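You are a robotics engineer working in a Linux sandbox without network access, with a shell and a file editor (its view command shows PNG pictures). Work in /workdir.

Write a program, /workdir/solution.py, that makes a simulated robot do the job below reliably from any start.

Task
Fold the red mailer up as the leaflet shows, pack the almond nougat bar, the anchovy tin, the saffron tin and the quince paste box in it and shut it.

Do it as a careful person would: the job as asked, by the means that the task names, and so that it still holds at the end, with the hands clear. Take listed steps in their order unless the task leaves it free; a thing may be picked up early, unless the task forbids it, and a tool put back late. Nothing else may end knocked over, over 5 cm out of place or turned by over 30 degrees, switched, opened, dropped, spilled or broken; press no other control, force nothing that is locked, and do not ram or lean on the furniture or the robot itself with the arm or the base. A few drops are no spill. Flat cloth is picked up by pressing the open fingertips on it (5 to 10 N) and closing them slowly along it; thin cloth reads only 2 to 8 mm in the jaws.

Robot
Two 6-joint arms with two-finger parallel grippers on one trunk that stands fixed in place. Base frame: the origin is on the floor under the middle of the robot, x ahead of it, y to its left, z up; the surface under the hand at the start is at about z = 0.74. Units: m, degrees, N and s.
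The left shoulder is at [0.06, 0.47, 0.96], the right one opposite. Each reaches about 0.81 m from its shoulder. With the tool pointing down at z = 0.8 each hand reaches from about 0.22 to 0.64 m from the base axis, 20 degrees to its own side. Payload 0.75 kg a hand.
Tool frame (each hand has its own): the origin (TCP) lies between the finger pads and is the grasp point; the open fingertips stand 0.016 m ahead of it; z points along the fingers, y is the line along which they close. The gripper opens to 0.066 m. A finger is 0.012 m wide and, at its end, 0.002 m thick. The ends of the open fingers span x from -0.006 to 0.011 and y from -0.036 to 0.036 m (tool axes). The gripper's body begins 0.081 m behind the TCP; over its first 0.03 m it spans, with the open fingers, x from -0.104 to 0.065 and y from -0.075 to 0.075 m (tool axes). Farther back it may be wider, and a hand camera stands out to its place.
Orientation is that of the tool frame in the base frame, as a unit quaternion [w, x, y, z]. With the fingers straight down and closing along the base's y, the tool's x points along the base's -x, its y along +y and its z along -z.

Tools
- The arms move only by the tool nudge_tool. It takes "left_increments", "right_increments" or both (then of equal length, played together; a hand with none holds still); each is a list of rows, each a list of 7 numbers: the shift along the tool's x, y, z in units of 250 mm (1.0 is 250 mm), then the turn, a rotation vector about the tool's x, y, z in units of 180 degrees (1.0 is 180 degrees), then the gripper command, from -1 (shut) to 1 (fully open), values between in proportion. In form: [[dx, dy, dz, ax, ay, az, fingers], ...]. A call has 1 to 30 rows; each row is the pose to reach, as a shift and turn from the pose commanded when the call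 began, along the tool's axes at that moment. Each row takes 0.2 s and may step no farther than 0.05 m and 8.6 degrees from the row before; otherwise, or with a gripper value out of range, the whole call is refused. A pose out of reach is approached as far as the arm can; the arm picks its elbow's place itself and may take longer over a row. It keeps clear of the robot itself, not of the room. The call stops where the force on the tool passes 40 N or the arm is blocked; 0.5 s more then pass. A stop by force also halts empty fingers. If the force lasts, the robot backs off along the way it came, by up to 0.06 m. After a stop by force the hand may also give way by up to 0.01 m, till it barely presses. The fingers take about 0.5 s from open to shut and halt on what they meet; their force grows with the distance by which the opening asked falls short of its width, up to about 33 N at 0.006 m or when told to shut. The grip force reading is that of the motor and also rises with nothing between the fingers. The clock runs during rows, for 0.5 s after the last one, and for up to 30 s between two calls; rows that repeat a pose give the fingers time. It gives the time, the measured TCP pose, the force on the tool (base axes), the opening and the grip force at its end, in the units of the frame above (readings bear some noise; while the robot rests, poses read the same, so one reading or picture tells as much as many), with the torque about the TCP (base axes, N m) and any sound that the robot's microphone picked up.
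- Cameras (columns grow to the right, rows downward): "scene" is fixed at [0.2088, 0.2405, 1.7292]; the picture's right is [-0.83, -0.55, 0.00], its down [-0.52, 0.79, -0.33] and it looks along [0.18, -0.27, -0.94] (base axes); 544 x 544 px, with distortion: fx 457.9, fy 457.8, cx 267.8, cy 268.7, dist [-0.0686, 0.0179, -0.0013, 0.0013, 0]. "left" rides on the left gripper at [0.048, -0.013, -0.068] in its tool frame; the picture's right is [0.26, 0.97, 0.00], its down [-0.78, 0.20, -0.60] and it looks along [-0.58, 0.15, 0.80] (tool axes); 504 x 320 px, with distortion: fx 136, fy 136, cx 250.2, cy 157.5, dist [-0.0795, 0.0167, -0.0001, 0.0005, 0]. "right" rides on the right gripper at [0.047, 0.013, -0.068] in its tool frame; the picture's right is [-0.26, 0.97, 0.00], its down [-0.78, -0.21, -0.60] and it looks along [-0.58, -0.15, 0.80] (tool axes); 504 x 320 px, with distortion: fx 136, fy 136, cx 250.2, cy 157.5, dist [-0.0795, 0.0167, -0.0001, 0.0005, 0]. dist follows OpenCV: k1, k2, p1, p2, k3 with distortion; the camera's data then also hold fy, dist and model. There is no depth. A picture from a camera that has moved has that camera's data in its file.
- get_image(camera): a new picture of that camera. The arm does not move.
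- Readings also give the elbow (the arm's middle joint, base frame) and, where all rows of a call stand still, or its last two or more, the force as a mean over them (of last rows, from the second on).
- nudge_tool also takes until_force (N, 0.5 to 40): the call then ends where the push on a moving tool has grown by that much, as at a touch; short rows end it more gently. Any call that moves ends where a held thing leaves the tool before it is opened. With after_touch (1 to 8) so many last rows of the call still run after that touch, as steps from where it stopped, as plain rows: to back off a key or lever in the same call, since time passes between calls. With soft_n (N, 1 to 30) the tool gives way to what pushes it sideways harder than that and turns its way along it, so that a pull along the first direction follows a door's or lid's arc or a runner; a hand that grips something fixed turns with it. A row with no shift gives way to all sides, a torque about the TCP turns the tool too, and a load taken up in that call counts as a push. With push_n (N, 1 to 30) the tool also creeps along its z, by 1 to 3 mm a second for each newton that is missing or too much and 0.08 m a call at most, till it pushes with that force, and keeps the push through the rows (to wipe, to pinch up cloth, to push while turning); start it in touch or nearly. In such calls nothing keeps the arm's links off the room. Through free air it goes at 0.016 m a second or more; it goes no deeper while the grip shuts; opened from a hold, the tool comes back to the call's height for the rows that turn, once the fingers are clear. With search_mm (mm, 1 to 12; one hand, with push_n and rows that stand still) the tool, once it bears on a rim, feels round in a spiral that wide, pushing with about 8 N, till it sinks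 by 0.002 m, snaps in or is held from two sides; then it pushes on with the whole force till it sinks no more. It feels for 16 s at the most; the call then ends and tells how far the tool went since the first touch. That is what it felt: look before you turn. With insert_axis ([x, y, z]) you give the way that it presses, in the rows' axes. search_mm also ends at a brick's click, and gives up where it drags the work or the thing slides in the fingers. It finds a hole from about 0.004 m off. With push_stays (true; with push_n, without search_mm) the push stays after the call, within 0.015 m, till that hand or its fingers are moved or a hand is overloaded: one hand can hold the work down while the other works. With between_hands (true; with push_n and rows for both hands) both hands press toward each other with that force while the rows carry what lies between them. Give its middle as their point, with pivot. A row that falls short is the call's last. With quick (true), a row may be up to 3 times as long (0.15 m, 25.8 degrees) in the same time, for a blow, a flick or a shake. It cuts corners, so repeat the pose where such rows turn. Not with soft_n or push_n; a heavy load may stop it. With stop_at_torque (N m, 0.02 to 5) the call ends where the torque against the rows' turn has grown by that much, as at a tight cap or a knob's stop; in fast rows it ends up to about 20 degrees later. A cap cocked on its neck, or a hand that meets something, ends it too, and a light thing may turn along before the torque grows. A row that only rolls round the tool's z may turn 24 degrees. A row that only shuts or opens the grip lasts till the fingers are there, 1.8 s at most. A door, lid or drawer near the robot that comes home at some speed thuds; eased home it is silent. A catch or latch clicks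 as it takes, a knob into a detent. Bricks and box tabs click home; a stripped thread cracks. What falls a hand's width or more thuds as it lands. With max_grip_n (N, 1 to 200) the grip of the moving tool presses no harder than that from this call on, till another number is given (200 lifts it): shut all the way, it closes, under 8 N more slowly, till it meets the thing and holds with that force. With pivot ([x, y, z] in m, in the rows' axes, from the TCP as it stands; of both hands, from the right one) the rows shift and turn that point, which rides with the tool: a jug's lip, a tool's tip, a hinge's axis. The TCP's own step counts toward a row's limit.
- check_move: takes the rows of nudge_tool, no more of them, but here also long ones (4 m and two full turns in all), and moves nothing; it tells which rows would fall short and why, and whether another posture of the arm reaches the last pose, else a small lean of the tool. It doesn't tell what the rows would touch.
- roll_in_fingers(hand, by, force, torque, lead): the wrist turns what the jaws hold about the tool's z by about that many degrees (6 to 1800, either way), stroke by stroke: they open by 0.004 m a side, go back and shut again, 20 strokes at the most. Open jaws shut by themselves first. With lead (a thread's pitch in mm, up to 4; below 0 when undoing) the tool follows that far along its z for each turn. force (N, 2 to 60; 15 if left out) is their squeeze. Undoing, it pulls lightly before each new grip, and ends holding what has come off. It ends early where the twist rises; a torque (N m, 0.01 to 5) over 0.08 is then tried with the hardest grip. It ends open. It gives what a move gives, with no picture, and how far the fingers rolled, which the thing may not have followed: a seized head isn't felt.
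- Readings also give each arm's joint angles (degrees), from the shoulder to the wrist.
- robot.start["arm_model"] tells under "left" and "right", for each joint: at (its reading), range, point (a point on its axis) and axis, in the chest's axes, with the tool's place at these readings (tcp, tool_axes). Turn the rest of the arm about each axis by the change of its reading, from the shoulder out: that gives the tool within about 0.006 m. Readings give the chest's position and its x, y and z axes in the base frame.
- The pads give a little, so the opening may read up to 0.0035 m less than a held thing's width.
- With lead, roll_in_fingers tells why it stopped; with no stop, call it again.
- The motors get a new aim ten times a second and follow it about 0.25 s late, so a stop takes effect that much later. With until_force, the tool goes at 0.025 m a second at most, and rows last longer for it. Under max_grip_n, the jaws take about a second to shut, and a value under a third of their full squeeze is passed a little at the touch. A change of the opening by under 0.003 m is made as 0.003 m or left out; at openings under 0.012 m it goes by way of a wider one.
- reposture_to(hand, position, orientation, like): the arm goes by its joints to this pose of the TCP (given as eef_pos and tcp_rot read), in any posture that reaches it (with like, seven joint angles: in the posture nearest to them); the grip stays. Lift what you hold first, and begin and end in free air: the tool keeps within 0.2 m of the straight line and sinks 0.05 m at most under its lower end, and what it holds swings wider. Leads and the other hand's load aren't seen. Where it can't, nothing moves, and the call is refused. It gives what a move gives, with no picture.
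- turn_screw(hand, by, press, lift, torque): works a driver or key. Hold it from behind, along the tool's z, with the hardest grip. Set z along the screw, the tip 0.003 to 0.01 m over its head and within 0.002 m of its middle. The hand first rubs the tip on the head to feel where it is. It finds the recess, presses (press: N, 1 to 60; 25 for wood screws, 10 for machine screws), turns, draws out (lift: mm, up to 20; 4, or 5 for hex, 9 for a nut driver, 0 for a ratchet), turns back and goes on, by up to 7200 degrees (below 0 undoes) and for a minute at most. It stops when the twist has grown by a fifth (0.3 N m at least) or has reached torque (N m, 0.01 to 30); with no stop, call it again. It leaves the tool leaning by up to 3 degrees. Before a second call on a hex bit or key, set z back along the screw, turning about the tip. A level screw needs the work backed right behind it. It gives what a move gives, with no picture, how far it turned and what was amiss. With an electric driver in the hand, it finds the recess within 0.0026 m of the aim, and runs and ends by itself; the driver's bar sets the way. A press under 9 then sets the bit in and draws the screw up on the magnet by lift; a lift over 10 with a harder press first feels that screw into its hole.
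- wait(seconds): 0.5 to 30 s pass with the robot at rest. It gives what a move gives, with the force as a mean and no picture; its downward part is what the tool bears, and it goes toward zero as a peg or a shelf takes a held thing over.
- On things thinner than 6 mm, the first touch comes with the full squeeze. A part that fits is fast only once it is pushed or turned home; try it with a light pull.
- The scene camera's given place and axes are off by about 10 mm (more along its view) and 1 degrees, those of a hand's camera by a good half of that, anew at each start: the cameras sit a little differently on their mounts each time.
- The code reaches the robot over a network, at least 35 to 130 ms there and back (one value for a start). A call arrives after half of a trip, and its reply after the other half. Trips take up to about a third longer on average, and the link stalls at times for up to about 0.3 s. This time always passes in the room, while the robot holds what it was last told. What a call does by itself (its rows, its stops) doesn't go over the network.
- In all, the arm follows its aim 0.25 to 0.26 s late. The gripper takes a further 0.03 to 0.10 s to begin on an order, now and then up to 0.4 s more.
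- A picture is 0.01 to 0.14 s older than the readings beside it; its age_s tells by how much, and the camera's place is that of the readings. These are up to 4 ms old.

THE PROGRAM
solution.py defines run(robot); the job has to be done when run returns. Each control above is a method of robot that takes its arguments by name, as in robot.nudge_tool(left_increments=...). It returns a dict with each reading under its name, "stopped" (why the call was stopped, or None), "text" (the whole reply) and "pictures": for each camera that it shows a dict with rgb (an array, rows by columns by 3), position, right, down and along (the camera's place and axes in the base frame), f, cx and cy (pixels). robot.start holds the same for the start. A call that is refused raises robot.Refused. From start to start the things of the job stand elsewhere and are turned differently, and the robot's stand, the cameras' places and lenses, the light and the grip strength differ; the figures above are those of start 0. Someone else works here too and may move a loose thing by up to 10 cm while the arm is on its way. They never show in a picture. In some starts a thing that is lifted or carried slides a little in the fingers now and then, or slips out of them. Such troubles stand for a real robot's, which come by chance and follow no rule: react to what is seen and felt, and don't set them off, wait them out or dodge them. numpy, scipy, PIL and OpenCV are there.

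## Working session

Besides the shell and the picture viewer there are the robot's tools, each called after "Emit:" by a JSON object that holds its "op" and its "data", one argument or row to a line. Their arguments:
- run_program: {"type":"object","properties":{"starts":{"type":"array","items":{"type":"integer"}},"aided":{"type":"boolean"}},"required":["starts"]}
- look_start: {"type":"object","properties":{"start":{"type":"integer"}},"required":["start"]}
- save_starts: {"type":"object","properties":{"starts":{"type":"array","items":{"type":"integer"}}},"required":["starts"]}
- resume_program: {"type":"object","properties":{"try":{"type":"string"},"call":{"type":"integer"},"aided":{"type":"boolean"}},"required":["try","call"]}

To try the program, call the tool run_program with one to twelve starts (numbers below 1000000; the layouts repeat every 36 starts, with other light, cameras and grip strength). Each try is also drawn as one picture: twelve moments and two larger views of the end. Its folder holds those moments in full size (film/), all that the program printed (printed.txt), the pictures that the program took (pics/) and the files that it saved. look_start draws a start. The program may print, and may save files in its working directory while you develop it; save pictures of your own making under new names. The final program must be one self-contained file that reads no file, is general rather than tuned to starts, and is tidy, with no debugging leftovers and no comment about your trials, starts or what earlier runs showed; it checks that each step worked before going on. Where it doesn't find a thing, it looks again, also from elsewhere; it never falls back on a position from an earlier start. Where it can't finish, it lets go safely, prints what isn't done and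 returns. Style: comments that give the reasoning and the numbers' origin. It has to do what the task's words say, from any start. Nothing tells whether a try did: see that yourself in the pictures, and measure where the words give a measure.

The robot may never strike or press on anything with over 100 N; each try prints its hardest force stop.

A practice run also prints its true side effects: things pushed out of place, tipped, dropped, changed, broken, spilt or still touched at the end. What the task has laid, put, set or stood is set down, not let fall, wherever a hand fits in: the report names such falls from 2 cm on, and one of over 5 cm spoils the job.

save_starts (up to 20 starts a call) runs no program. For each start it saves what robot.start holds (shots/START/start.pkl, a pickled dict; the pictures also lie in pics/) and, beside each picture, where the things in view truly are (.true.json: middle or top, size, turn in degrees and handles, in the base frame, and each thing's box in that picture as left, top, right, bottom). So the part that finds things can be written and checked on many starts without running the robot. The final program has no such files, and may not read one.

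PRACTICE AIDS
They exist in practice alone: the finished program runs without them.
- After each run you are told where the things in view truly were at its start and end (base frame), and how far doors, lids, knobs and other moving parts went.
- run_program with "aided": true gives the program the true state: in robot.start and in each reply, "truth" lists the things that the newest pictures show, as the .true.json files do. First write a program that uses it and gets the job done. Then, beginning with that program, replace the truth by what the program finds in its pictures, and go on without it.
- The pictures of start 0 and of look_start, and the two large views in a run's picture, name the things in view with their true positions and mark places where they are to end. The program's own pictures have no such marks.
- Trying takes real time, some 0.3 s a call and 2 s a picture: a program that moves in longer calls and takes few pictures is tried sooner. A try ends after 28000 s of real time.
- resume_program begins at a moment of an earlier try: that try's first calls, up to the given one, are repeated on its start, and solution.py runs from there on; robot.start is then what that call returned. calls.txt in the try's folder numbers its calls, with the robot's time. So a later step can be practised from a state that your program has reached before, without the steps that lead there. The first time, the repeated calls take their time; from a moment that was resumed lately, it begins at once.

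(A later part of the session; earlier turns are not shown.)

```bash
cd /workdir && cat p/70_fold.py
```

```text
# ---------------------------------------------------------------- folding
# The board's creases keep about 0.6 of a bend beyond 12 degrees, so a panel that is to stay
# square has to be bent nearly double.

OPEN = 0.066
SIDES = {"left": 1, "right": -1}
WALLS = {"back": 1, "front": -1}
RIM_HEIGHT = 60.6   # mm: top of a finished side wall


def pad(side, opening=OPEN):
    """The end of one finger's pad, in tool axes."""
    return TIP + Y * side * opening / 2


def jaws(opening):
    """The gripper command for an opening (m)."""
    return float(np.clip(2 * opening / OPEN - 1, -1, 1))


class Folder(Watcher):
    """The single moves that fold the mailer. Each ends with a look at what it has done."""

    def __init__(self, robot):
        super().__init__(robot)
        self.holding = None     # the place at which the right hand presses the mailer down
        self.locked = set()     # the sides whose tabs are home

    def at(self, place, R, point, fingers=None):
        """Way point that puts the tool's `point` at `place` (mm), with both place and R in mailer axes."""
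        R = self.mailer.axes @ R
        return self.mailer.point(*place) - R @ point, R, fingers

    def felt(self, arm, point):
        """Where the tool's `point` is, in mailer axes (mm)."""
        p, R = self.where(arm)
        return self.mailer.axes.T @ (p + R @ point - self.mailer.point(0, 0, 0)) / MM

    def check_clamp(self, panel):
        """Jaws shut on the board read 1.8 mm, empty ones 0."""
        if not 0.0007 < self.reply["left_grip_width"] < 0.005:
            raise Failed(f"the {panel} isn't between the fingers")

    def survey(self, folds=None, moved=0.005, otherwise=()):
        """Look at the mailer from the left, without turning the wrist over; again if it is found elsewhere."""
        arm, flipped = self.left, self.left.aim[4] < 0
        for again in range(3):
            before = self.mailer.place.copy()
            middle = self.mailer.point(0, 0, 0).clip(vec(0.36, -0.1, 0), vec(0.44, 0.3, 1)) + Z * 0.03 * again
            front = -0.04 * np.sign(cosd(before[2]))    # from right beside it, the lid would be seen edge on
            if flipped:
                p, R = middle + vec(front, 0.22, 0.15), tool_frame(vec(0.05, -1, -0.3), -X)
            else:
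                p, R = middle + vec(front, 0.18, 0.16), tool_frame(vec(0.1, -0.5, -1), X)
            self.travel({arm: (p, R, 1)}, flipped)
            self.look([arm, None], folds, moved, otherwise, anywhere=True)
            if self.agreement > 0.5 and np.linalg.norm((self.mailer.place - before)[:2]) < 0.03:
                return
            self.let_up()
            moved = 0.015
        if self.agreement < 0.4:
            raise Failed("the mailer wasn't found")

    def press(self, arm, p, R, force):
        """Bring the fingertips down on what lies at this pose, and press with this force."""
        self.go({arm: [(p + Z * 0.012, R, None)]}, hold=0)
        self.go({arm: [(p + Z * 0.001, R, None), (*arm.pressing(p, R, force * Z / 2), None), (*arm.pressing(p, R, force), None)]},
                step=0.004)

    def hold_down(self):
        """Press the right fingertips on the flap or rim next to them, so that the mailer can't slide or turn."""
        if self.holding is not None and np.abs((self.mailer.place - self.holding) / vec(0.012, 0.012, 6)).max() < 1:
            return
        self.let_up()
        arm, side = self.right, "right" if cosd(self.mailer.place[2]) > 0 else "left"
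        s = SIDES[side]
        out = self.mailer.axes @ Y * s
        if side in self.locked:
            # The hand keeps away from the lid, and its wide side is turned outward to leave room for
            # the other hand. The rim is right over the floor's edge, so the push is a little inward.
            spot, roll, least, opening, force = vec(-26, s * 96, RIM_HEIGHT), -1, 25, 0.052, -24 * Z - 4 * out
        else:
            spot, roll, least, opening, force = vec(0, s * 185, CARD / MM), 1, 5, OPEN, -14 * Z
        for tilt in range(least, 56, 5):
            pose = lambda: self.at(spot, tool_frame(-Y * s * sind(tilt) - Z * cosd(tilt), X * s * roll), TIP + X * 0.003 * roll)[:2]
            if all(arm.within_reach(pose()[0] + Z * height, pose()[1]) for height in (-0.015, 0.05)):
                break
        p, R = pose()
        self.travel({arm: (p + Z * 0.08 + out * 0.03, R, jaws(opening))})
        self.go({arm: [(p + Z * 0.035 + out * 0.01, R, None)]}, hold=0)
        self.look([arm, None], moved=0.003)
        self.holding = self.mailer.place.copy()
        self.press(arm, *pose(), force)

    def let_up(self):
        if self.holding is not None:
            arm, self.holding = self.right, None
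            p, R = self.where(arm)
            self.go({arm: [(p + Z * 0.008, R, None)]}, step=0.006, hold=0)
            self.go({arm: [(p + Z * 0.07 - R[:, 2] * 0.06, R, None)]}, hold=0)
            self.park(arm)

    def drag(self, *places):
        """Slide the mailer through these places: by its front wall, or, while that lies flat,
        with the open fingertips pressed on its floor."""
        arm, wall, turn = self.left, self.mailer.folds["front"] > 60, places[-1][2] - self.mailer.place[2]
        s = np.sign(cosd(self.mailer.place[2]))
        self.let_up()

        def pose(place):
            # Where the mailer is too far off, the hand takes it nearer to the arm's side and slants.
            mailer = Mailer(*place)
            if wall:
                spot, R = (-60, 22 * s * slant, 36), about(X, -17 * s * slant) @ tool_frame(-Z + X * 0.03, X * roll)
            else:
                spot, R = (25 - 22 * slant, 0, CARD / MM), about(Y, -15 * slant) @ tool_frame(-Z, Y * roll)
            return mailer.point(*spot) - mailer.axes @ R @ TIP, mailer.axes @ R

        # Of the two ways to hold the hand, take the one that keeps the wrist's roll in its range.
        for slant, roll in ((slant, roll) for slant in range(3) for roll in (1, -1)):
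            if all(arm.within_reach(*pose(place)) for place in (self.mailer.place, *places)):
                p, R = pose(self.mailer.place)
                if abs(arm.posture(p, R)[5] + np.radians(turn) / 2) < np.pi / 2 and arm.within_reach(p + Z * 0.11, R):
                    break
        else:
            raise Failed("the mailer is out of reach")
        over = lambda: vec(*pose(self.mailer.place)[0][:2], TABLE + 0.146) - self.mailer.axes @ X * (0.002 if wall else 0.01)
        self.travel({arm: (over() + vec(0, 0.24, 0.04), R, 0.2 if wall else 1)})
        self.go({arm: [(over(), None, None)]})
        self.look([arm])
        p, R = pose(self.mailer.place)
        path = []
        for start, end in zip((self.mailer.place, *places), places):
            count = 4 + int(max(np.linalg.norm((end - start)[:2]) / 0.012, abs(end[2] - start[2]) / 4.5))
            path += [pose(start + (end - start) * part) for part in np.sin(np.linspace(0, np.pi / 2, count)) ** 2]
        self.go({arm: [(p + Z * 0.05, R, None)]}, hold=0)
        if wall:
            self.go({arm: [(p, R, None), (p, R, -0.3), (p, R, -0.7), (p, R, -1)]}, hold=2)
            self.check_clamp("front wall")
            self.go({arm: [(*step, None) for step in path]}, hold=2)
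        else:
            self.press(arm, p, R, -Z * 8)
            self.go({arm: [(*arm.pressing(*step, -Z * 8), None) for step in path]}, hold=2)
        self.mailer.place = places[-1].copy()
        p, R = self.where(arm)
        self.go({arm: [(p, R, -0.7), (p, R, -0.3)] if wall else [(p + Z * 0.008, R, None)]}, step=0.006, hold=1)
        self.go({arm: [(p + Z * 0.05, R, None), (over(), R, None), (over() + vec(0, 0.2, 0.03), R, None)]}, hold=0)
        self.survey(moved=0.015)

    def peel(self, edge, inward, radius, force=5):
        """Lift a flat flap by 60 degrees: push a fingertip against its cut edge, and carry that up by friction."""
        arm, R, point = self.left, tool_frame(inward * sind(18) - Z * cosd(18), -inward), pad(1)
        at = lambda ahead, z: self.at(edge + inward * ahead + Z * z, R, point, 1)
        height = lambda: self.felt(arm, point)[2]
        self.travel({arm: at(-50, 140)})
        self.go({arm: [at(-15, 50)]})
        self.look([arm])
        # The edge is only 2.6 mm high, so the table is felt for first, and then met again lightly:
        # a fingertip that presses on it sticks.
        self.go({arm: [at(-5, 14)]}, hold=0)
        self.go({arm: [at(-4, 6), at(-4, -0.8)]}, step=0.005)
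        table = height()
        self.go({arm: [at(-4, 10)]}, hold=0)
        self.go({arm: [at(-4, table + 2.5)]}, step=0.004)
        low = 2 * table + 2.9 - height()
        self.go({arm: [at(-4, low)]}, step=0.002)
        # Pushing with the waist joint alone leaves the height as it is.
        way = unit(np.cross(Z, at(0, 0)[0] - arm.shoulder))
        way *= np.sign(way @ self.mailer.axes @ inward)
        pushing = lambda ahead, z, push: (*arm.pressing(*at(ahead, z)[:2], push, point), 1)
        for _ in range(3):
            self.go({arm: [pushing(-4, low, way * (force + 1))]}, step=0.003)
            if (self.felt(arm, point) - edge) @ inward > -1.2:
                break
            low += 0.4
        self.go({arm: [pushing(radius * (1 - cosd(a)), table + radius * sind(a), force * (way * cosd(a) - Z * sind(a) / 2))
                       for a in range(4, 61, 4)]}, step=0.003, hold=0)
        return R

    def lift_ear(self, wall):
        """Bend a flat wall's left ear up, so that the fingers can get under it."""
        arm, ear, x = self.left, f"left {wall} ear", WALLS[wall] * 80
        R = self.peel(vec(x, 149.7, 0), -Y, 55)
        self.go({arm: [self.at(vec(x, 158, 60), R, pad(1)), self.at(vec(x, 165, 75), R, pad(1))]}, step=0.015)
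        self.mailer.folds[ear] = 25
        self.look([arm], {ear: 15}, otherwise=[{ear: 2}])

    def fold_wall(self, wall, place):
        """Clamp a wall's raised left ear and turn the wall over, while the table bears the floor.

        Once the wall stands, the mailer is carried along to `place`."""
        arm, ear, k = self.left, f"left {wall} ear", WALLS[wall]
        start, grip = self.mailer.place.copy(), tool_frame(-Y * cosd(20) - X * k * sind(20), -Z * k)
        first = self.mailer.folds[wall] if self.mailer.folds[wall] > 10 else 0

        def holding(angle, fingers=-1.0, carried=1.0):
            # The ear's own crease is bent so that the gripper's body stays off the table.
            bend = np.interp(angle, (0, 30, 60, 90, 120, 135, 157), (52, 48, 30, 5, -3, -18, -33))
            mailer = self.mailer.copy(**{wall: angle, ear: bend})
            mailer.place = start + (place - start) * carried
            p, R = mailer.on_panel(ear, (k * 92, 112, -1.3 * (fingers > -1)), grip)
            return p - R @ pad(k, OPEN * (1 + fingers) / 2) + Z * 0.003 * sind(angle) ** 2, R, fingers

        p, R, _ = holding(first, 0.3, 0)
        out = self.mailer.axes @ Y
        under = 0.005 * (R[:, 1] * k if first else -Z)
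        self.go({arm: [(arm.pose(arm.aim)[0] + out * 0.05 + Z * (0.1 if arm.pose(arm.aim)[0][2] < TABLE + 0.12 else 0), None, None)]}, hold=0)
        self.travel({arm: (p + out * 0.09 + Z * 0.13, holding(max(first, 15), 0.3, 0)[1], 0.3)}, flipped=True)
        self.go({arm: [(p + out * 0.055 + under, R, None)]}, hold=0)
        self.go({arm: [(p + out * 0.02 + under, R, None), (p, R, None)]}, step=0.012, hold=0)
        self.go({arm: [holding(first, fingers, 0) for fingers in (0, -0.3, -0.6, -0.9, -1)]}, hold=2)
        self.check_clamp(ear)
        self.let_up()
        angles = np.linspace(first, 120, 13)[1:]
        self.go({arm: [holding(a, carried=np.clip((i - 3) / 5, 0, 1)) for i, a in enumerate(angles)]}, hold=0)
        self.mailer.place = place.copy()
        # The crease ends at 148 degrees, and the soft arm needs 9 more to get it there.
        self.go({arm: [holding(135), holding(157)]})
        self.reply = self.robot.wait(seconds=25)    # a crease that is held goes on setting
        self.go({arm: [holding(a) for a in (135, 120, 100, 90)]}, hold=0)
        p, R, _ = holding(85)
        self.go({arm: [(p, R, -0.8), (p, R, -0.4), (p - R[:, 2] * 0.05 + Z * 0.02, R, None)]}, step=0.015, hold=0)
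        self.mailer.folds.update({wall: 86, ear: 3})
        self.survey({wall: 8, ear: 10, f"right {wall} ear": 8}, 0.015, [{wall: angle, ear: 20} for angle in (60, 35, 5)])

    def crease(self, panel):
        """Fold an ear or a wing from the side: sweep it round with one fingertip, then pinch it to its wall.

        The fingertip starts low and far from the crease, or it would push the wall over instead."""
        arm, (wall, (_, y), (_, s), _) = self.left, PANELS[panel]
        k = WALLS.get(wall, 1)
        # Where on the blank the fingertips are (mm) and how far the hand dips, at the sweep's start
        # and end: as low as the table and the other panels leave room for.
        heights, dips, radius = {"back": ((87, 98), (27, 20), 42), "front": ((81, 87), (32, 28), 42),
                                 "lid": ((152, 160), (15, 15), 34)}[wall]
        # A wall is left a little beyond upright; the lid stays as it is.
        rest, give = (87, 1) if wall in WALLS else (self.mailer.folds[wall], 0)
        finger = -s * k     # with the gripper's wide side up, this one is nearer to the box's middle

        def at(out, inside, opening, force=np.zeros(3), lean=0.0):
            height, dip = (np.interp(-out, (-20, 10), ends) for ends in (heights, dips))
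            grip = tool_frame(-Y * s * cosd(dip) - X * k * sind(dip), -Z * s * k)
            p, R = self.mailer.copy(**{wall: rest + give * lean}).on_panel(wall, (k * height, y + s * out, inside), grip)
            point = pad(finger, opening * MM)
            return *arm.pressing(p - R @ point, R, R @ grip.T @ force, point), jaws(opening * MM)

        def around(angle, gap, force=0.0, lean=0.0):
            r = np.interp(angle, (80, 140), (radius, 24))
            out, inside = r * cosd(angle) + 2 * sind(angle), r * sind(angle) - 2 * cosd(angle)
            return at(out, inside, max(inside, radius * (angle < 91)) + gap, force * vec(0, -s * sind(angle), max(0, cosd(angle))), lean)

        # The finger's back is a wedge of 25 degrees, so it has to start that much behind the panel.
        behind = min(self.mailer.folds[panel] - 35, 30)
        outside = at(75, radius * sind(behind) - 3, 20)
        p, R, _ = outside
        self.travel({arm: (p + Z * 0.06 - R[:, 2] * 0.03, R, jaws(0.02))}, flipped=True)
        self.go({arm: [outside, at(radius + 4, radius * sind(behind) - 3, 20)]}, step=0.02, hold=0)
        self.go({arm: [around(a, 12, 2.5 * np.clip(a / 60, 0, 1)) for a in np.linspace(behind + 10, 90, 9)]}, hold=0)
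        # From here on the other finger backs the wall.
        self.go({arm: [around(a, 4, 3) for a in (100, 110, 120, 130, 140)] + [around(150, -4, lean=6)]}, hold=2)
        self.reply = self.robot.wait(seconds=2)
        # It stays there while the jaws open, so that the wall is left as upright as its crease allows.
        self.go({arm: [around(a, 0, lean=8) for a in (140, 125, 110, 95)]}, step=0.015)
        self.go({arm: [at(0, radius, radius + 10), at(25, radius, radius + 10), at(75, radius, radius + 10)]}, step=0.015)
        self.mailer.folds[panel] = 90
        self.survey({panel: 12, wall: 5 if give else 8}, otherwise=[{panel: angle} for angle in (62, 35, 5)])

    def at_flap(self, side, finger, y, z, tilt, opening=66, inside=0.0):
        """Way point for a side flap: the outer (1) or inner (-1) fingertip is at y and z (mm), with the fingers tilted inward.

        On the first side the gripper's motor faces the lid, so the hand leans away from that. `inside`
        the box it is nearer to the middle, to clear the front wall, and leans more."""
        s = SIDES[side]
        R = about(Y, -10 * (1 + inside) * (s > 0)) @ tool_frame(-Y * s * sind(tilt) - Z * cosd(tilt), Y * s)
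        return self.at(vec(-33 + 16 * inside, s * y, z), R, pad(finger, opening * MM), jaws(opening * MM))

    @staticmethod
    def flap(side, *values):
        """Values for the three creases of a side flap."""
        return {f"{side} {name}": value for name, value in zip(("outer", "rim", "inner"), values)}

    def lift_flap(self, side):
        """Bend the end of a flat side flap up, so that a finger can get under it."""
        arm, s = self.left, SIDES[side]
        R = self.peel(vec(-31, s * 222.8, 0), -Y * s, 64)
        self.go({arm: [self.at(vec(-31, s * 203, 66), R, pad(1)), self.at(vec(-31, s * 235, 75), R, pad(1))]}, step=0.015)
        self.mailer.folds.update(self.flap(side, 2, 18, 5))
        self.look([arm], self.flap(side, 6, 12, 6), otherwise=[self.flap(side, 0, 1, 0)])

    def raise_flap(self, side):
        """Curl the flap along its rim, so that it will clear the ears, and stand its outer wall up."""
        arm = self.left
        under = lambda *steps: [self.at_flap(side, 1, y, z, 50) for y, z in steps]
        over = lambda *steps: [self.at_flap(side, -1, *step) for step in steps]
        around = lambda *steps: [self.at_flap(side, 1, 98.3 + radius * cosd(a), radius * sind(a), tilt, inside=min(1, a / 70))
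                                 for a, radius, tilt in steps]
        self.travel({arm: under((250, 75))[0]})
        self.go({arm: under((240, 30), (232, 7))}, step=0.02, hold=0)
        # As in a bending brake: one finger is under the inner wall, the other keeps the outer wall
        # on the table, and the hand turns upright.
        self.go({arm: under((190, 7)) + over((148, 33, 48, 36), (147, 14.5, 42, 14))}, step=0.007, hold=2)
        self.go({arm: over((146, 9.5, 25, 12), (144, 4, 0, 12), (144, 3, -15, 12))}, turn=5, hold=10)
        self.go({arm: over((146, 14, 15, 20), (148, 36, 40, 40)) + under((172, 7))}, step=0.012, hold=0)
        # The rim is soft now, so the fingertip has to get past it and push on the outer wall itself.
        self.go({arm: under((163, 6), (158, 9), (151, 15), (145, 23))}, step=0.004, hold=0)
        self.go({arm: around((36, 51, 42), (50, 50, 32), (65, 50, 22), (78, 49, 14), (91, 48, 8))}, step=0.008, hold=8)
        self.go({arm: around((70, 50, 18), (55, 53, 26), (40, 68, 28), (52, 170, 28))}, step=0.02, hold=0)
        self.mailer.folds.update(self.flap(side, 44, 48, 2))
        self.survey(self.flap(side, 10, 8, 3), otherwise=[self.flap(side, 2, 52, 2), self.flap(side, 25, 48, 2), self.flap(side, 3, 5, 1)])

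    def roll_flap(self, side):
        """Push the standing flap over the ears with one fingertip while the other backs its outer wall, and pinch its tabs home."""
        arm, folds = self.left, self.mailer.folds

        def at(outer, curl, depth, tilt, off=0.0, squeeze=0.0):
            # The inner fingertip is on the back of the inner wall, `depth` mm in from its edge.
            # `curl` is the sum of the two creases along the rim.
            rim, r = np.interp(curl, (0, 90, 130, 160, 180), (0, 85, 97, 92, 82)), 55.7 - depth
            y, z = vec(98.3, 1.3) + sum(length * vec(cosd(a), sind(a)) for length, a in
                                        ((58, outer), (6.7, outer + rim), (r, outer + curl), (1.3 + off, outer + curl - 90)))
            opening = np.clip((100.5 + 58 * cosd(outer) + 2 * off - y) / cosd(tilt) - squeeze, 0, 66)
            return self.at_flap(side, -1, y + 0.5 * squeeze, z, tilt, opening, inside=1)

        outer, curl = folds[side + " outer"], folds[side + " rim"] + folds[side + " inner"]
        p, R, _ = at(outer, curl, 16, 35, 22)
        self.travel({arm: (p - R[:, 2] * 0.06, R, 1)})
        self.go({arm: [(p, R, 1)]}, hold=0)
        self.heard = ""
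        way = (outer + 8, 60, 16, 35), (62, 75, 14, 32), (74, 86, 12, 28), (84, 94, 10, 20), (90, 105, 10, 10)
        self.go({arm: [at(a, max(b, curl + 5), *rest) for a, b, *rest in way if a >= min(90, outer + 8)]}, step=0.01, hold=0)
        self.go({arm: [at(90, 120, 12, 3), at(90, 135, 14, 0), at(90, 150, 16, 0), at(90, 165, 16, 0), at(90, 180, 16, 0, squeeze=10)]},
                step=0.008, hold=5)
        # The tabs now ride on the floor. Squeezed, the wall can't sink, so the grip is eased
        # while the fingers stroke it down.
        p, R = self.where(arm)
        for _ in range(3):
            self.go({arm: [(p, R, jaws(0.0088))]}, hold=9)
            self.go({arm: [(p - Z * 0.005, R, None)]}, step=0.002, hold=3)
            if "click" in self.heard:
                break
            self.go({arm: [(p - Z * 0.005, R, jaws(0.0125))]}, hold=3)
            self.go({arm: [(p, R, None)]}, step=0.003)
        self.go({arm: [(p, R, -0.5), (p, R, -0.2), (p - R[:, 2] * 0.07, R, None), self.at_flap(side, 1, 220, 140, 15, 26, 1)]}, step=0.02)
        # A flap whose tabs aren't home springs back to about half of each bend.
        home, sprung = self.flap(side, 90, 80, 99.5), self.flap(side, 50, 45, 60)
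        folds.update(home if "click" in self.heard else sprung)
        self.survey(self.flap(side, 8, 10, 10), otherwise=[home, sprung, self.flap(side, 50, 45, 10)])
        if self.mailer.folds[side + " outer"] > 78:
            home.update({name: 90 for wall in WALLS for name in (wall, f"{side} {wall} ear")})
            self.mailer.folds.update(home)
            self.fixed.update(home)
            self.locked.add(side)

    def open_lid(self):
        """Clamp the tuck flap from its side and bend it in, while the lid is laid back out of the hands' way."""
        arm = self.left
        angles = lambda: vec(self.mailer.folds["lid"], self.mailer.folds["tuck"])

        def at(lid, tuck, fingers=-1.0, radius=22, y=20):
            p, R = self.mailer.copy(lid=lid, tuck=tuck).on_panel("tuck", (231.6 + radius, y, 0), tool_frame(-X, -Z))
            return p - R @ TIP, R, fingers

        self.travel({arm: at(*angles(), 0.3, 40, 220)})
        self.go({arm: [at(*angles(), 0.3, 40, 130)]})
        self.look([arm], {"lid": 6, "tuck": 6})
        start = angles()
        self.go({arm: [at(*start, 0.3, 30, 90)] + [at(*start, fingers) for fingers in (0.3, -0.1, -0.4, -0.7, -1)]}, step=0.02, hold=2)
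        self.check_clamp("tuck flap")
        self.go({arm: [at(*start + (vec(-90, 138) - start) * part) for part in np.linspace(0.1, 1, 10)]}, step=0.015)
        self.reply = self.robot.wait(seconds=8)
        self.go({arm: [at(-75, 120), at(-60, 100), at(-47, 82), at(-47, 82, -0.6), at(-47, 82, -0.2), at(-47, 82, -0.2, 70),
                       at(-47, 82, -0.2, 80, 150)]}, step=0.02, hold=0)
        self.mailer.folds.update(lid=-50, tuck=82)
        self.survey({"lid": 12, "tuck": 15}, otherwise=[{"lid": -25, "tuck": 45}, {"lid": 0, "tuck": 5}])

    def shut_lid(self):
        """Bring the lid over with the front fingertip on the tuck flap, and steer that in behind the front wall.

        Halfway the other fingertip meets the lid, so that the two pushes all but cancel; it then presses the lid home."""
        arm, lid, tuck = self.left, self.mailer.folds["lid"], self.mailer.folds["tuck"]

        def at(panel, flat, lid, tuck, tilt, opening, force=np.zeros(3), off=0):
            # Far back the hand also leans to the left, for its reach.
            R = self.mailer.axes @ about(X, np.interp(lid, (-50, 20), (-28, 0))) @ tool_frame(X * sind(tilt) - Z * cosd(tilt), X)
            p = self.mailer.copy(lid=lid, tuck=tuck).on_panel(panel, (flat, 10, -1.3 - off), R)[0]
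            point = pad(-1 if panel == "tuck" else 1, opening * MM)
            return *arm.pressing(p - R @ point, R, self.mailer.axes @ force, point), jaws(opening * MM)

        def steer(lid, tuck, pushing=1, off=0):
            # The force that the two creases call for, at about 0.35 N m a radian each.
            force = vec(np.interp(lid, (-45, 0, 40, 70), (-1.5, -0.5, 1.5, 2.5)), 0, np.interp(lid, (-45, 0), (-2, -4.5)))
            return at("tuck", 261.6, lid, tuck, np.interp(lid, (10, 42, 75), (0, -8, 25)), 44, force * pushing, off)

        def onward(*steps):
            return [steer(*step) for step in steps if step[0] > lid + 10]

        on_lid = lambda lid, tilt, opening, force, off=0: at("lid", 184, lid, 0, tilt, opening, -Z * force, off)
        if lid < 5:
            self.hold_down()
        p, R, fingers = steer(lid, tuck, 0, 12)
        self.travel({arm: (p + Z * 0.02 + Y * 0.16, R, fingers)})
        self.go({arm: [(p + Z * 0.012 + Y * 0.05, R, None), (p, R, None)]}, step=0.025)
        self.go({arm: [steer(lid + 2, tuck + 6), steer(lid + 10, max(95, tuck + 8)), *onward((-15, 100), (0, 102), (12, 102))]}, step=0.008)
        self.let_up()   # the right wing is about to pass the holding fingers
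        # The tuck flap's edge clears the front wall from 102 degrees on.
        self.go({arm: onward((28, 102), (42, 106), (50, 109), (58, 111)) + [steer(lid, 112) for lid in (63, 68, 73)]}, step=0.008)
        self.go({arm: [on_lid(74, 22, 54, 5), on_lid(76, 14, 66, 5), on_lid(83, 6, 66, 6), on_lid(90, -3, 66, 7)]}, step=0.004)
        self.go({arm: [on_lid(90, -3, 66, 14)]}, step=0.004, hold=3)
        self.go({arm: [on_lid(90, -3, 66, 0, 3), on_lid(90, -3, 66, 0, 25)]}, step=0.006, hold=0)
        self.go({arm: [on_lid(90, -3, 66, 0, 120)]}, step=0.02, hold=0)
        self.mailer.folds.update(lid=90, tuck=90)
        self.survey({"lid": 6, "tuck": 6}, 0.012, [{"lid": angle, "tuck": 85} for angle in (70, 45, 20, -5, -30)])
```

Emit:
{"op": "resume_program", "data": {
  "try": "046_start82",
  "call": 167,
  "aided": true
}}

```text
start 82: the program ran to its end; ended at 480 s after 59 calls; force stops 0; side effects: parcel right inner is still touched; picture: runs/050_start82/film.png
truly, at the start (base frame, m): red mailer middle [0.341, 0.226, 0.741], turned -85.0 degrees; almond nougat bar middle [0.558, -0.086, 0.752], turned -60.0 degrees; red mailer inside top [0.345, 0.226, 0.743], turned -85.0 degrees; anchovy tin middle [0.49, -0.125, 0.752], turned -60.0 degrees; saffron tin middle [0.383, -0.139, 0.752], turned 30.0 degrees; quince paste box middle [0.424, -0.211, 0.752], turned 30.0 degrees; black treats tray middle [0.473, -0.135, 0.746], turned -60.0 degrees; red mailer right inner wall middle [0.357, 0.035, 0.741], turned to 0.0 degrees (shut 90.0, open 0.0); red mailer front wall middle [0.254, 0.218, 0.741], turned to 0.0 degrees (shut 90.0, open 0.0); red mailer right outer wall middle [0.352, 0.099, 0.741], turned to -0.0 degrees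 (shut 90.0, open 0.0); red mailer right front ear middle [0.265, 0.098, 0.741], turned to -0.0 degrees (shut 90.0, open 0.0); red mailer right wall top middle [0.355, 0.066, 0.741], turned to 0.0 degrees (shut 90.0, open 0.0); red mailer back wall middle [0.429, 0.233, 0.741], turned to -0.0 degrees (shut 90.0, open 0.0); red mailer right back ear middle [0.438, 0.112, 0.741], turned to 0.0 degrees (shut 90.0, open 0.0); red mailer left front ear middle [0.245, 0.339, 0.741], turned to -0.0 degrees (shut 90.0, open 0.0); red mailer left outer wall middle [0.33, 0.353, 0.741], turned to -0.0 degrees (shut 90.0, open 0.0)
truly, at the end (base frame, m): red mailer middle [0.429, 0.249, 0.742], turned -94.0 degrees; almond nougat bar middle [0.558, -0.086, 0.752], turned -60.0 degrees; red mailer inside top [0.433, 0.249, 0.743], turned -94.0 degrees; anchovy tin middle [0.49, -0.125, 0.752], turned -60.0 degrees; saffron tin middle [0.383, -0.139, 0.752], turned 30.0 degrees; quince paste box middle [0.424, -0.211, 0.752], turned 30.0 degrees; red mailer right inner wall middle [0.416, 0.058, 0.741], turned to 0.3 degrees (shut 90.0, open 0.0); red mailer right wall top middle [0.418, 0.089, 0.741], turned to 0.0 degrees (shut 90.0, open 0.0); red mailer right outer wall middle [0.42, 0.122, 0.742], turned to -0.3 degrees (shut 90.0, open 0.0); red mailer right front ear middle [0.356, 0.133, 0.769], turned to -10.0 degrees (shut 90.0, open 0.0); red mailer right back ear middle [0.487, 0.124, 0.769], turned to -11.6 degrees (shut 90.0, open 0.0); red mailer left wall top middle [0.438, 0.382, 0.79], turned to 56.7 degrees (shut 90.0, open 0.0); red mailer left inner wall middle [0.436, 0.353, 0.8], turned to 57.8 degrees (shut 90.0, open 0.0); red mailer right lid wing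 middle [0.488, 0.136, 0.858], turned to 0.1 degrees (shut 90.0, open 0.0); red mailer left lid wing middle [0.503, 0.353, 0.858], turned to 0.0 degrees (shut 90.0, open 0.0); red mailer left front ear middle [0.4, 0.347, 0.771], turned to 88.5 degrees (shut 90.0, open 0.0)
truly, parts that move: red mailer right inner wall turns from 90 (shut) to 0 (open) degrees: 0 at the start, 0 to 1.3 on the way, 0.3 at the end; red mailer front wall turns from 90 (shut) to 0 (open) degrees: 0 at the start, 0 to 87.3 on the way, 86.3 at the end; red mailer right outer wall turns from 90 (shut) to 0 (open) degrees: -0 at the start, -0.3 to 6.4 on the way, -0.3 at the end; red mailer right front ear turns from 90 (shut) to 0 (open) degrees: -0 at the start, -10.2 to -0 on the way, -10 at the end; red mailer right wall top turns from 90 (shut) to 0 (open) degrees: 0 at the start, -0.2 to 2.2 on the way, 0 at the end; red mailer back wall turns from 90 (shut) to 0 (open) degrees: -0 at the start, -0 to -0 on the way, -0 at the end; red mailer right back ear turns from 90 (shut) to 0 (open) degrees: 0 at the start, -11.7 to 0 on the way, -11.6 at the end; red mailer left front ear turns from 90 (shut) to 0 (open) degrees: -0 at the start, -0 to 131.1 on the way, 88.5 at the end
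```

```bash
cd /workdir && cat runs/050_start82/dev.txt | cut -c1-230; ls runs/050_start82 runs/050_start82/pics
```

```text
 >167 raise_flap left 
   169 w 66 + [-34. 242.  30.] - [-43. 200.  80.] LO 1 LR 45 LI 1 back 93 front 87 LBE 92 LFE 91 [0.424, 0.25] -3.0  
   170 w 66 + [-33. 233.   7.] - [-42. 191.  56.] LO 1 LR 45 LI 1 back 93 front 87 LBE 92 LFE 91 [0.424, 0.25] -3.0  
   171 w 66 + [-33. 190.   7.] - [-42. 148.  56.] LO 1 LR 45 LI 1 back 93 front 87 LBE 92 LFE 91 [0.424, 0.25] -3.0  
   172 w 36 + [-28. 173.   6.] - [-33. 148.  33.] LO 1 LR 45 LI 1 back 93 front 87 LBE 92 LFE 91 [0.424, 0.25] -3.0  
   173 w 14 + [-30. 162.   5.] - [-32. 152.  15.] LO 0 LR 50 LI 1 back 93 front 87 LBE 92 LFE 91 [0.424, 0.25] -3.0  
   174 w 12 + [-31. 161.   5.] - [-32. 151.  10.] LO 2 LR 56 LI 1 back 93 front 87 LBE 92 LFE 91 [0.424, 0.25] -3.0  
   175 w 12 + [-32. 160.   5.] - [-32. 149.   5.] LO 1 LR 77 LI 5 back 93 front 87 LBE 92 LFE 91 [0.424, 0.25] -3.0  
   176 w 11 + [-33. 160.   7.] - [-32. 149.   4.] LO -0 LR 92 LI 7 back 93 front 87 LBE 92 LFE 91 [0.424, 0.25] -3.0  
   177 w 20 + [-33. 167.   9.] - [-34. 147.  15.] LO 3 LR 60 LI 3 back 93 front 87 LBE 92 LFE 91 [0.424, 0.25] -3.0  
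   178 w 40 + [-29. 178.  10.] - [-33. 148.  35.] LO 1 LR 50 LI 1 back 93 front 87 LBE 92 LFE 91 [0.424, 0.25] -3.0  
   179 w 65 + [-33. 172.   7.] - [-42. 130.  56.] LO 1 LR 50 LI 1 back 93 front 87 LBE 92 LFE 91 [0.424, 0.25] -3.0  
   180 w 65 + [-33. 163.   7.] - [-42. 121.  56.] LO 1 LR 50 LI 1 back 93 front 87 LBE 92 LFE 91 [0.424, 0.25] -3.0  
   181 w 66 + [-34. 162.   9.] - [-42. 120.  58.] LO 2 LR 50 LI 1 back 93 front 87 LBE 92 LFE 91 [0.424, 0.25] -3.0  
   182 w 66 + [-32. 159.  14.] - [-40. 116.  63.] LO 3 LR 51 LI 1 back 93 front 87 LBE 92 LFE 91 [0.424, 0.25] -3.0 2 
   183 w 66 + [-32. 158.  21.] - [-39. 115.  70.] LO 6 LR 51 LI 1 back 93 front 87 LBE 92 LFE 91 [0.425, 0.25] -3.0 3 
   184 w 66 + [-25. 155.  27.] - [-35. 105.  69.] LO 8 LR 51 LI 1 back 93 front 87 LBE 92 LFE 91 [0.428, 0.249] -3.0 5 
   185 w 66 + [-20. 140.  37.] - [-29.  84.  70.] LO 7 LR 50 LI 1 back 93 front 87 LBE 92 LFE 109 [0.428, 0.248] -4.0 10 
   186 w 66 + [-17. 133.  44.] - [-23.  72.  67.] LO 32 LR 40 LI -1 back 93 front 87 LBE 92 LFE 131 [0.428, 0.249] -4.0 7 
   187 w 66 + [-17. 112.  47.] - [-21.  48.  62.] LO 67 LR 40 LI -1 back 93 front 87 LBE 92 LFE 97 [0.428, 0.249] -3.0 4 
   188 w 66 + [-17. 103.  48.] - [-20.  37.  56.] LO 82 LR 40 LI -1 back 93 front 84 LBE 92 LFE 91 [0.428, 0.249] -3.0 4 
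   189 w 66 + [-17. 118.  46.] - [-24.  55.  65.] LO 60 LR 40 LI -1 back 93 front 84 LBE 92 LFE 91 [0.428, 0.249] -3.0 4 
   190 w 66 + [-21. 130.  43.] - [-30.  71.  70.] LO 50 LR 40 LI -1 back 93 front 84 LBE 92 LFE 91 [0.428, 0.249] -3.0 2 
   191 w 65 + [-25. 150.  43.] - [-33.  92.  72.] LO 42 LR 40 LI -1 back 93 front 84 LBE 92 LFE 91 [0.428, 0.249] -3.0  
   192 w 65 + [-21. 202. 132.] - [-30. 145. 161.] LO 42 LR 40 LI -1 back 93 front 84 LBE 92 LFE 91 [0.428, 0.249] -3.0  
  #195 survey box 0.428 0.249 -3 err -3 5 0 ag 0.69 LFE 91/92, LR 40/37, RFE -10/-11, RBE -12/-13
 >195 roll_flap left 
   197 w 65 + [-11. 207.  61.] - [-24. 153.  96.] LO 42 LR 42 LI -1 back 93 front 84 LBE 92 LFE 91 [0.428, 0.249] -3.0  
   198 w 21 + [-15. 139.  79.] - [-19. 122.  90.] LO 55 LR 55 LI 1 back 93 front 84 LBE 92 LFE 91 [0.428, 0.249] -3.0  
   199 w 43 + [ -9. 129.  67.] - [-17.  93.  88.] LO 64 LR 70 LI 4 back 93 front 84 LBE 92 LFE 91 [0.428, 0.249] -3.0  
   200 w 56 + [ -8. 118.  53.] - [-17.  69.  77.] LO 75 LR 81 LI 5 back 93 front 84 LBE 92 LFE 91 [0.428, 0.249] -3.0  
   201 w 59 + [-10. 108.  45.] - [-17.  53.  64.] LO 86 LR 88 LI 6 back 93 front 84 LBE 92 LFE 91 [0.428, 0.249] -3.0  
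   202 w 54 + [-13. 101.  41.] - [-16.  48.  50.] LO 91 LR 85 LI 22 back 93 front 86 LBE 93 LFE 103 [0.428, 0.249] -3.0  
   203 w 48 + [-15. 100.  37.] - [-15.  52.  40.] LO 90 LR 91 LI 30 back 93 front 86 LBE 94 LFE 93 [0.428, 0.249] -3.0  
   204 w 39 + [-15. 100.  32.] - [-15.  61.  32.] LO 90 LR 98 LI 36 back 93 front 86 LBE 92 LFE 92 [0.428, 0.249] -3.0  
   205 w 30 + [-14. 100.  27.] - [-14.  70.  27.] LO 90 LR 99 LI 50 back 93 front 86 LBE 92 LFE 92 [0.428, 0.249] -3.0  
   206 w 22 + [-14. 100.  26.] - [-14.  78.  26.] LO 90 LR 98 LI 60 back 93 front 86 LBE 91 LFE 91 [0.428, 0.249] -3.0  
   207 w 21 + [-14. 100.  26.] - [-14.  79.  26.] LO 89 LR 97 LI 63 back 93 front 86 LBE 89 LFE 89 [0.428, 0.249] -3.0  
   208 w 21 + [-14. 100.  27.] - [-14.  80.  27.] LO 89 LR 96 LI 66 back 93 front 86 LBE 89 LFE 89 [0.428, 0.249] -3.0  
   209 w 20 + [-12. 100.  26.] - [-12.  80.  26.] LO 89 LR 92 LI 70 back 93 front 86 LBE 90 LFE 90 [0.429, 0.249] -4.0  
   210 w 20 + [-12. 100.  26.] - [-12.  80.  26.] LO 89 LR 91 LI 71 back 93 front 86 LBE 90 LFE 90 [0.429, 0.249] -4.0  
   211 w 19 + [-12. 100.  27.] - [-12.  81.  27.] LO 90 LR 86 LI 79 back 93 front 86 LBE 90 LFE 90 [0.429, 0.249] -4.0  
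   212 w 18 + [-12. 100.  27.] - [-12.  82.  27.] LO 90 LR 84 LI 80 back 93 front 86 LBE 90 LFE 90 [0.429, 0.249] -4.0  
   213 w 18 + [-10. 100.  26.] - [-10.  82.  26.] LO 90 LR 82 LI 83 back 93 front 86 LBE 90 LFE 90 [0.43, 0.249] -4.0  
   214 w 18 + [-11. 100.  26.] - [-10.  82.  26.] LO 90 LR 82 LI 84 back 93 front 86 LBE 90 LFE 90 [0.43, 0.249] -4.0  
   215 w 16 + [-11. 100.  28.] - [-11.  83.  28.] LO 90 LR 78 LI 89 back 93 front 86 LBE 90 LFE 90 [0.429, 0.249] -4.0  
   216 w 15 + [-11.  99.  28.] - [-11.  85.  28.] LO 90 LR 74 LI 96 back 93 front 86 LBE 90 LFE 90 [0.429, 0.249] -4.0  
   217 w 13 + [-10.  99.  26.] - [-10.  87.  27.] LO 90 LR 70 LI 103 back 93 front 86 LBE 90 LFE 90 [0.43, 0.249] -4.0  
   218 w 14 + [-10. 100.  27.] - [-10.  86.  27.] LO 89 LR 74 LI 98 back 93 front 86 LBE 89 LFE 89 [0.43, 0.249] -4.0  
   219 w 14 + [-11. 100.  27.] - [-10.  86.  27.] LO 89 LR 73 LI 100 back 93 front 86 LBE 90 LFE 90 [0.43, 0.249] -4.0 1 
   220 w 15 + [-12.  99.  27.] - [-12.  84.  27.] LO 90 LR 74 LI 95 back 93 front 86 LBE 90 LFE 90 [0.43, 0.249] -4.0  
   221 w 26 + [-12. 102.  28.] - [-12.  76.  28.] LO 88 LR 74 LI 84 back 93 front 86 LBE 89 LFE 89 [0.43, 0.249] -4.0  
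   222 w 26 + [-38. 105.  90.] - [-38.  79.  91.] LO 52 LR 57 LI 58 back 93 front 86 LBE 88 LFE 88 [0.429, 0.249] -4.0  
   223 w 26 + [-18. 221. 140.] - [-20. 196. 146.] LO 52 LR 57 LI 58 back 93 front 86 LBE 88 LFE 88 [0.429, 0.249] -4.0  
  #226 survey box 0.429 0.249 -4 err -2 3 1 ag 0.80 LFE 88/92, LR 57/48, LI 58/66
set()
real 683 cpu 7
runs/050_start82:
calls.txt
dev.txt
film
film.png
log.pkl
pics
pics.bin
printed.txt
solution.py

runs/050_start82/pics:
202_scene.json
202_scene.png
230_left.json
230_left.png
231_scene.json
231_scene.png
263_left.json
263_left.png
264_scene.json
264_scene.png
```

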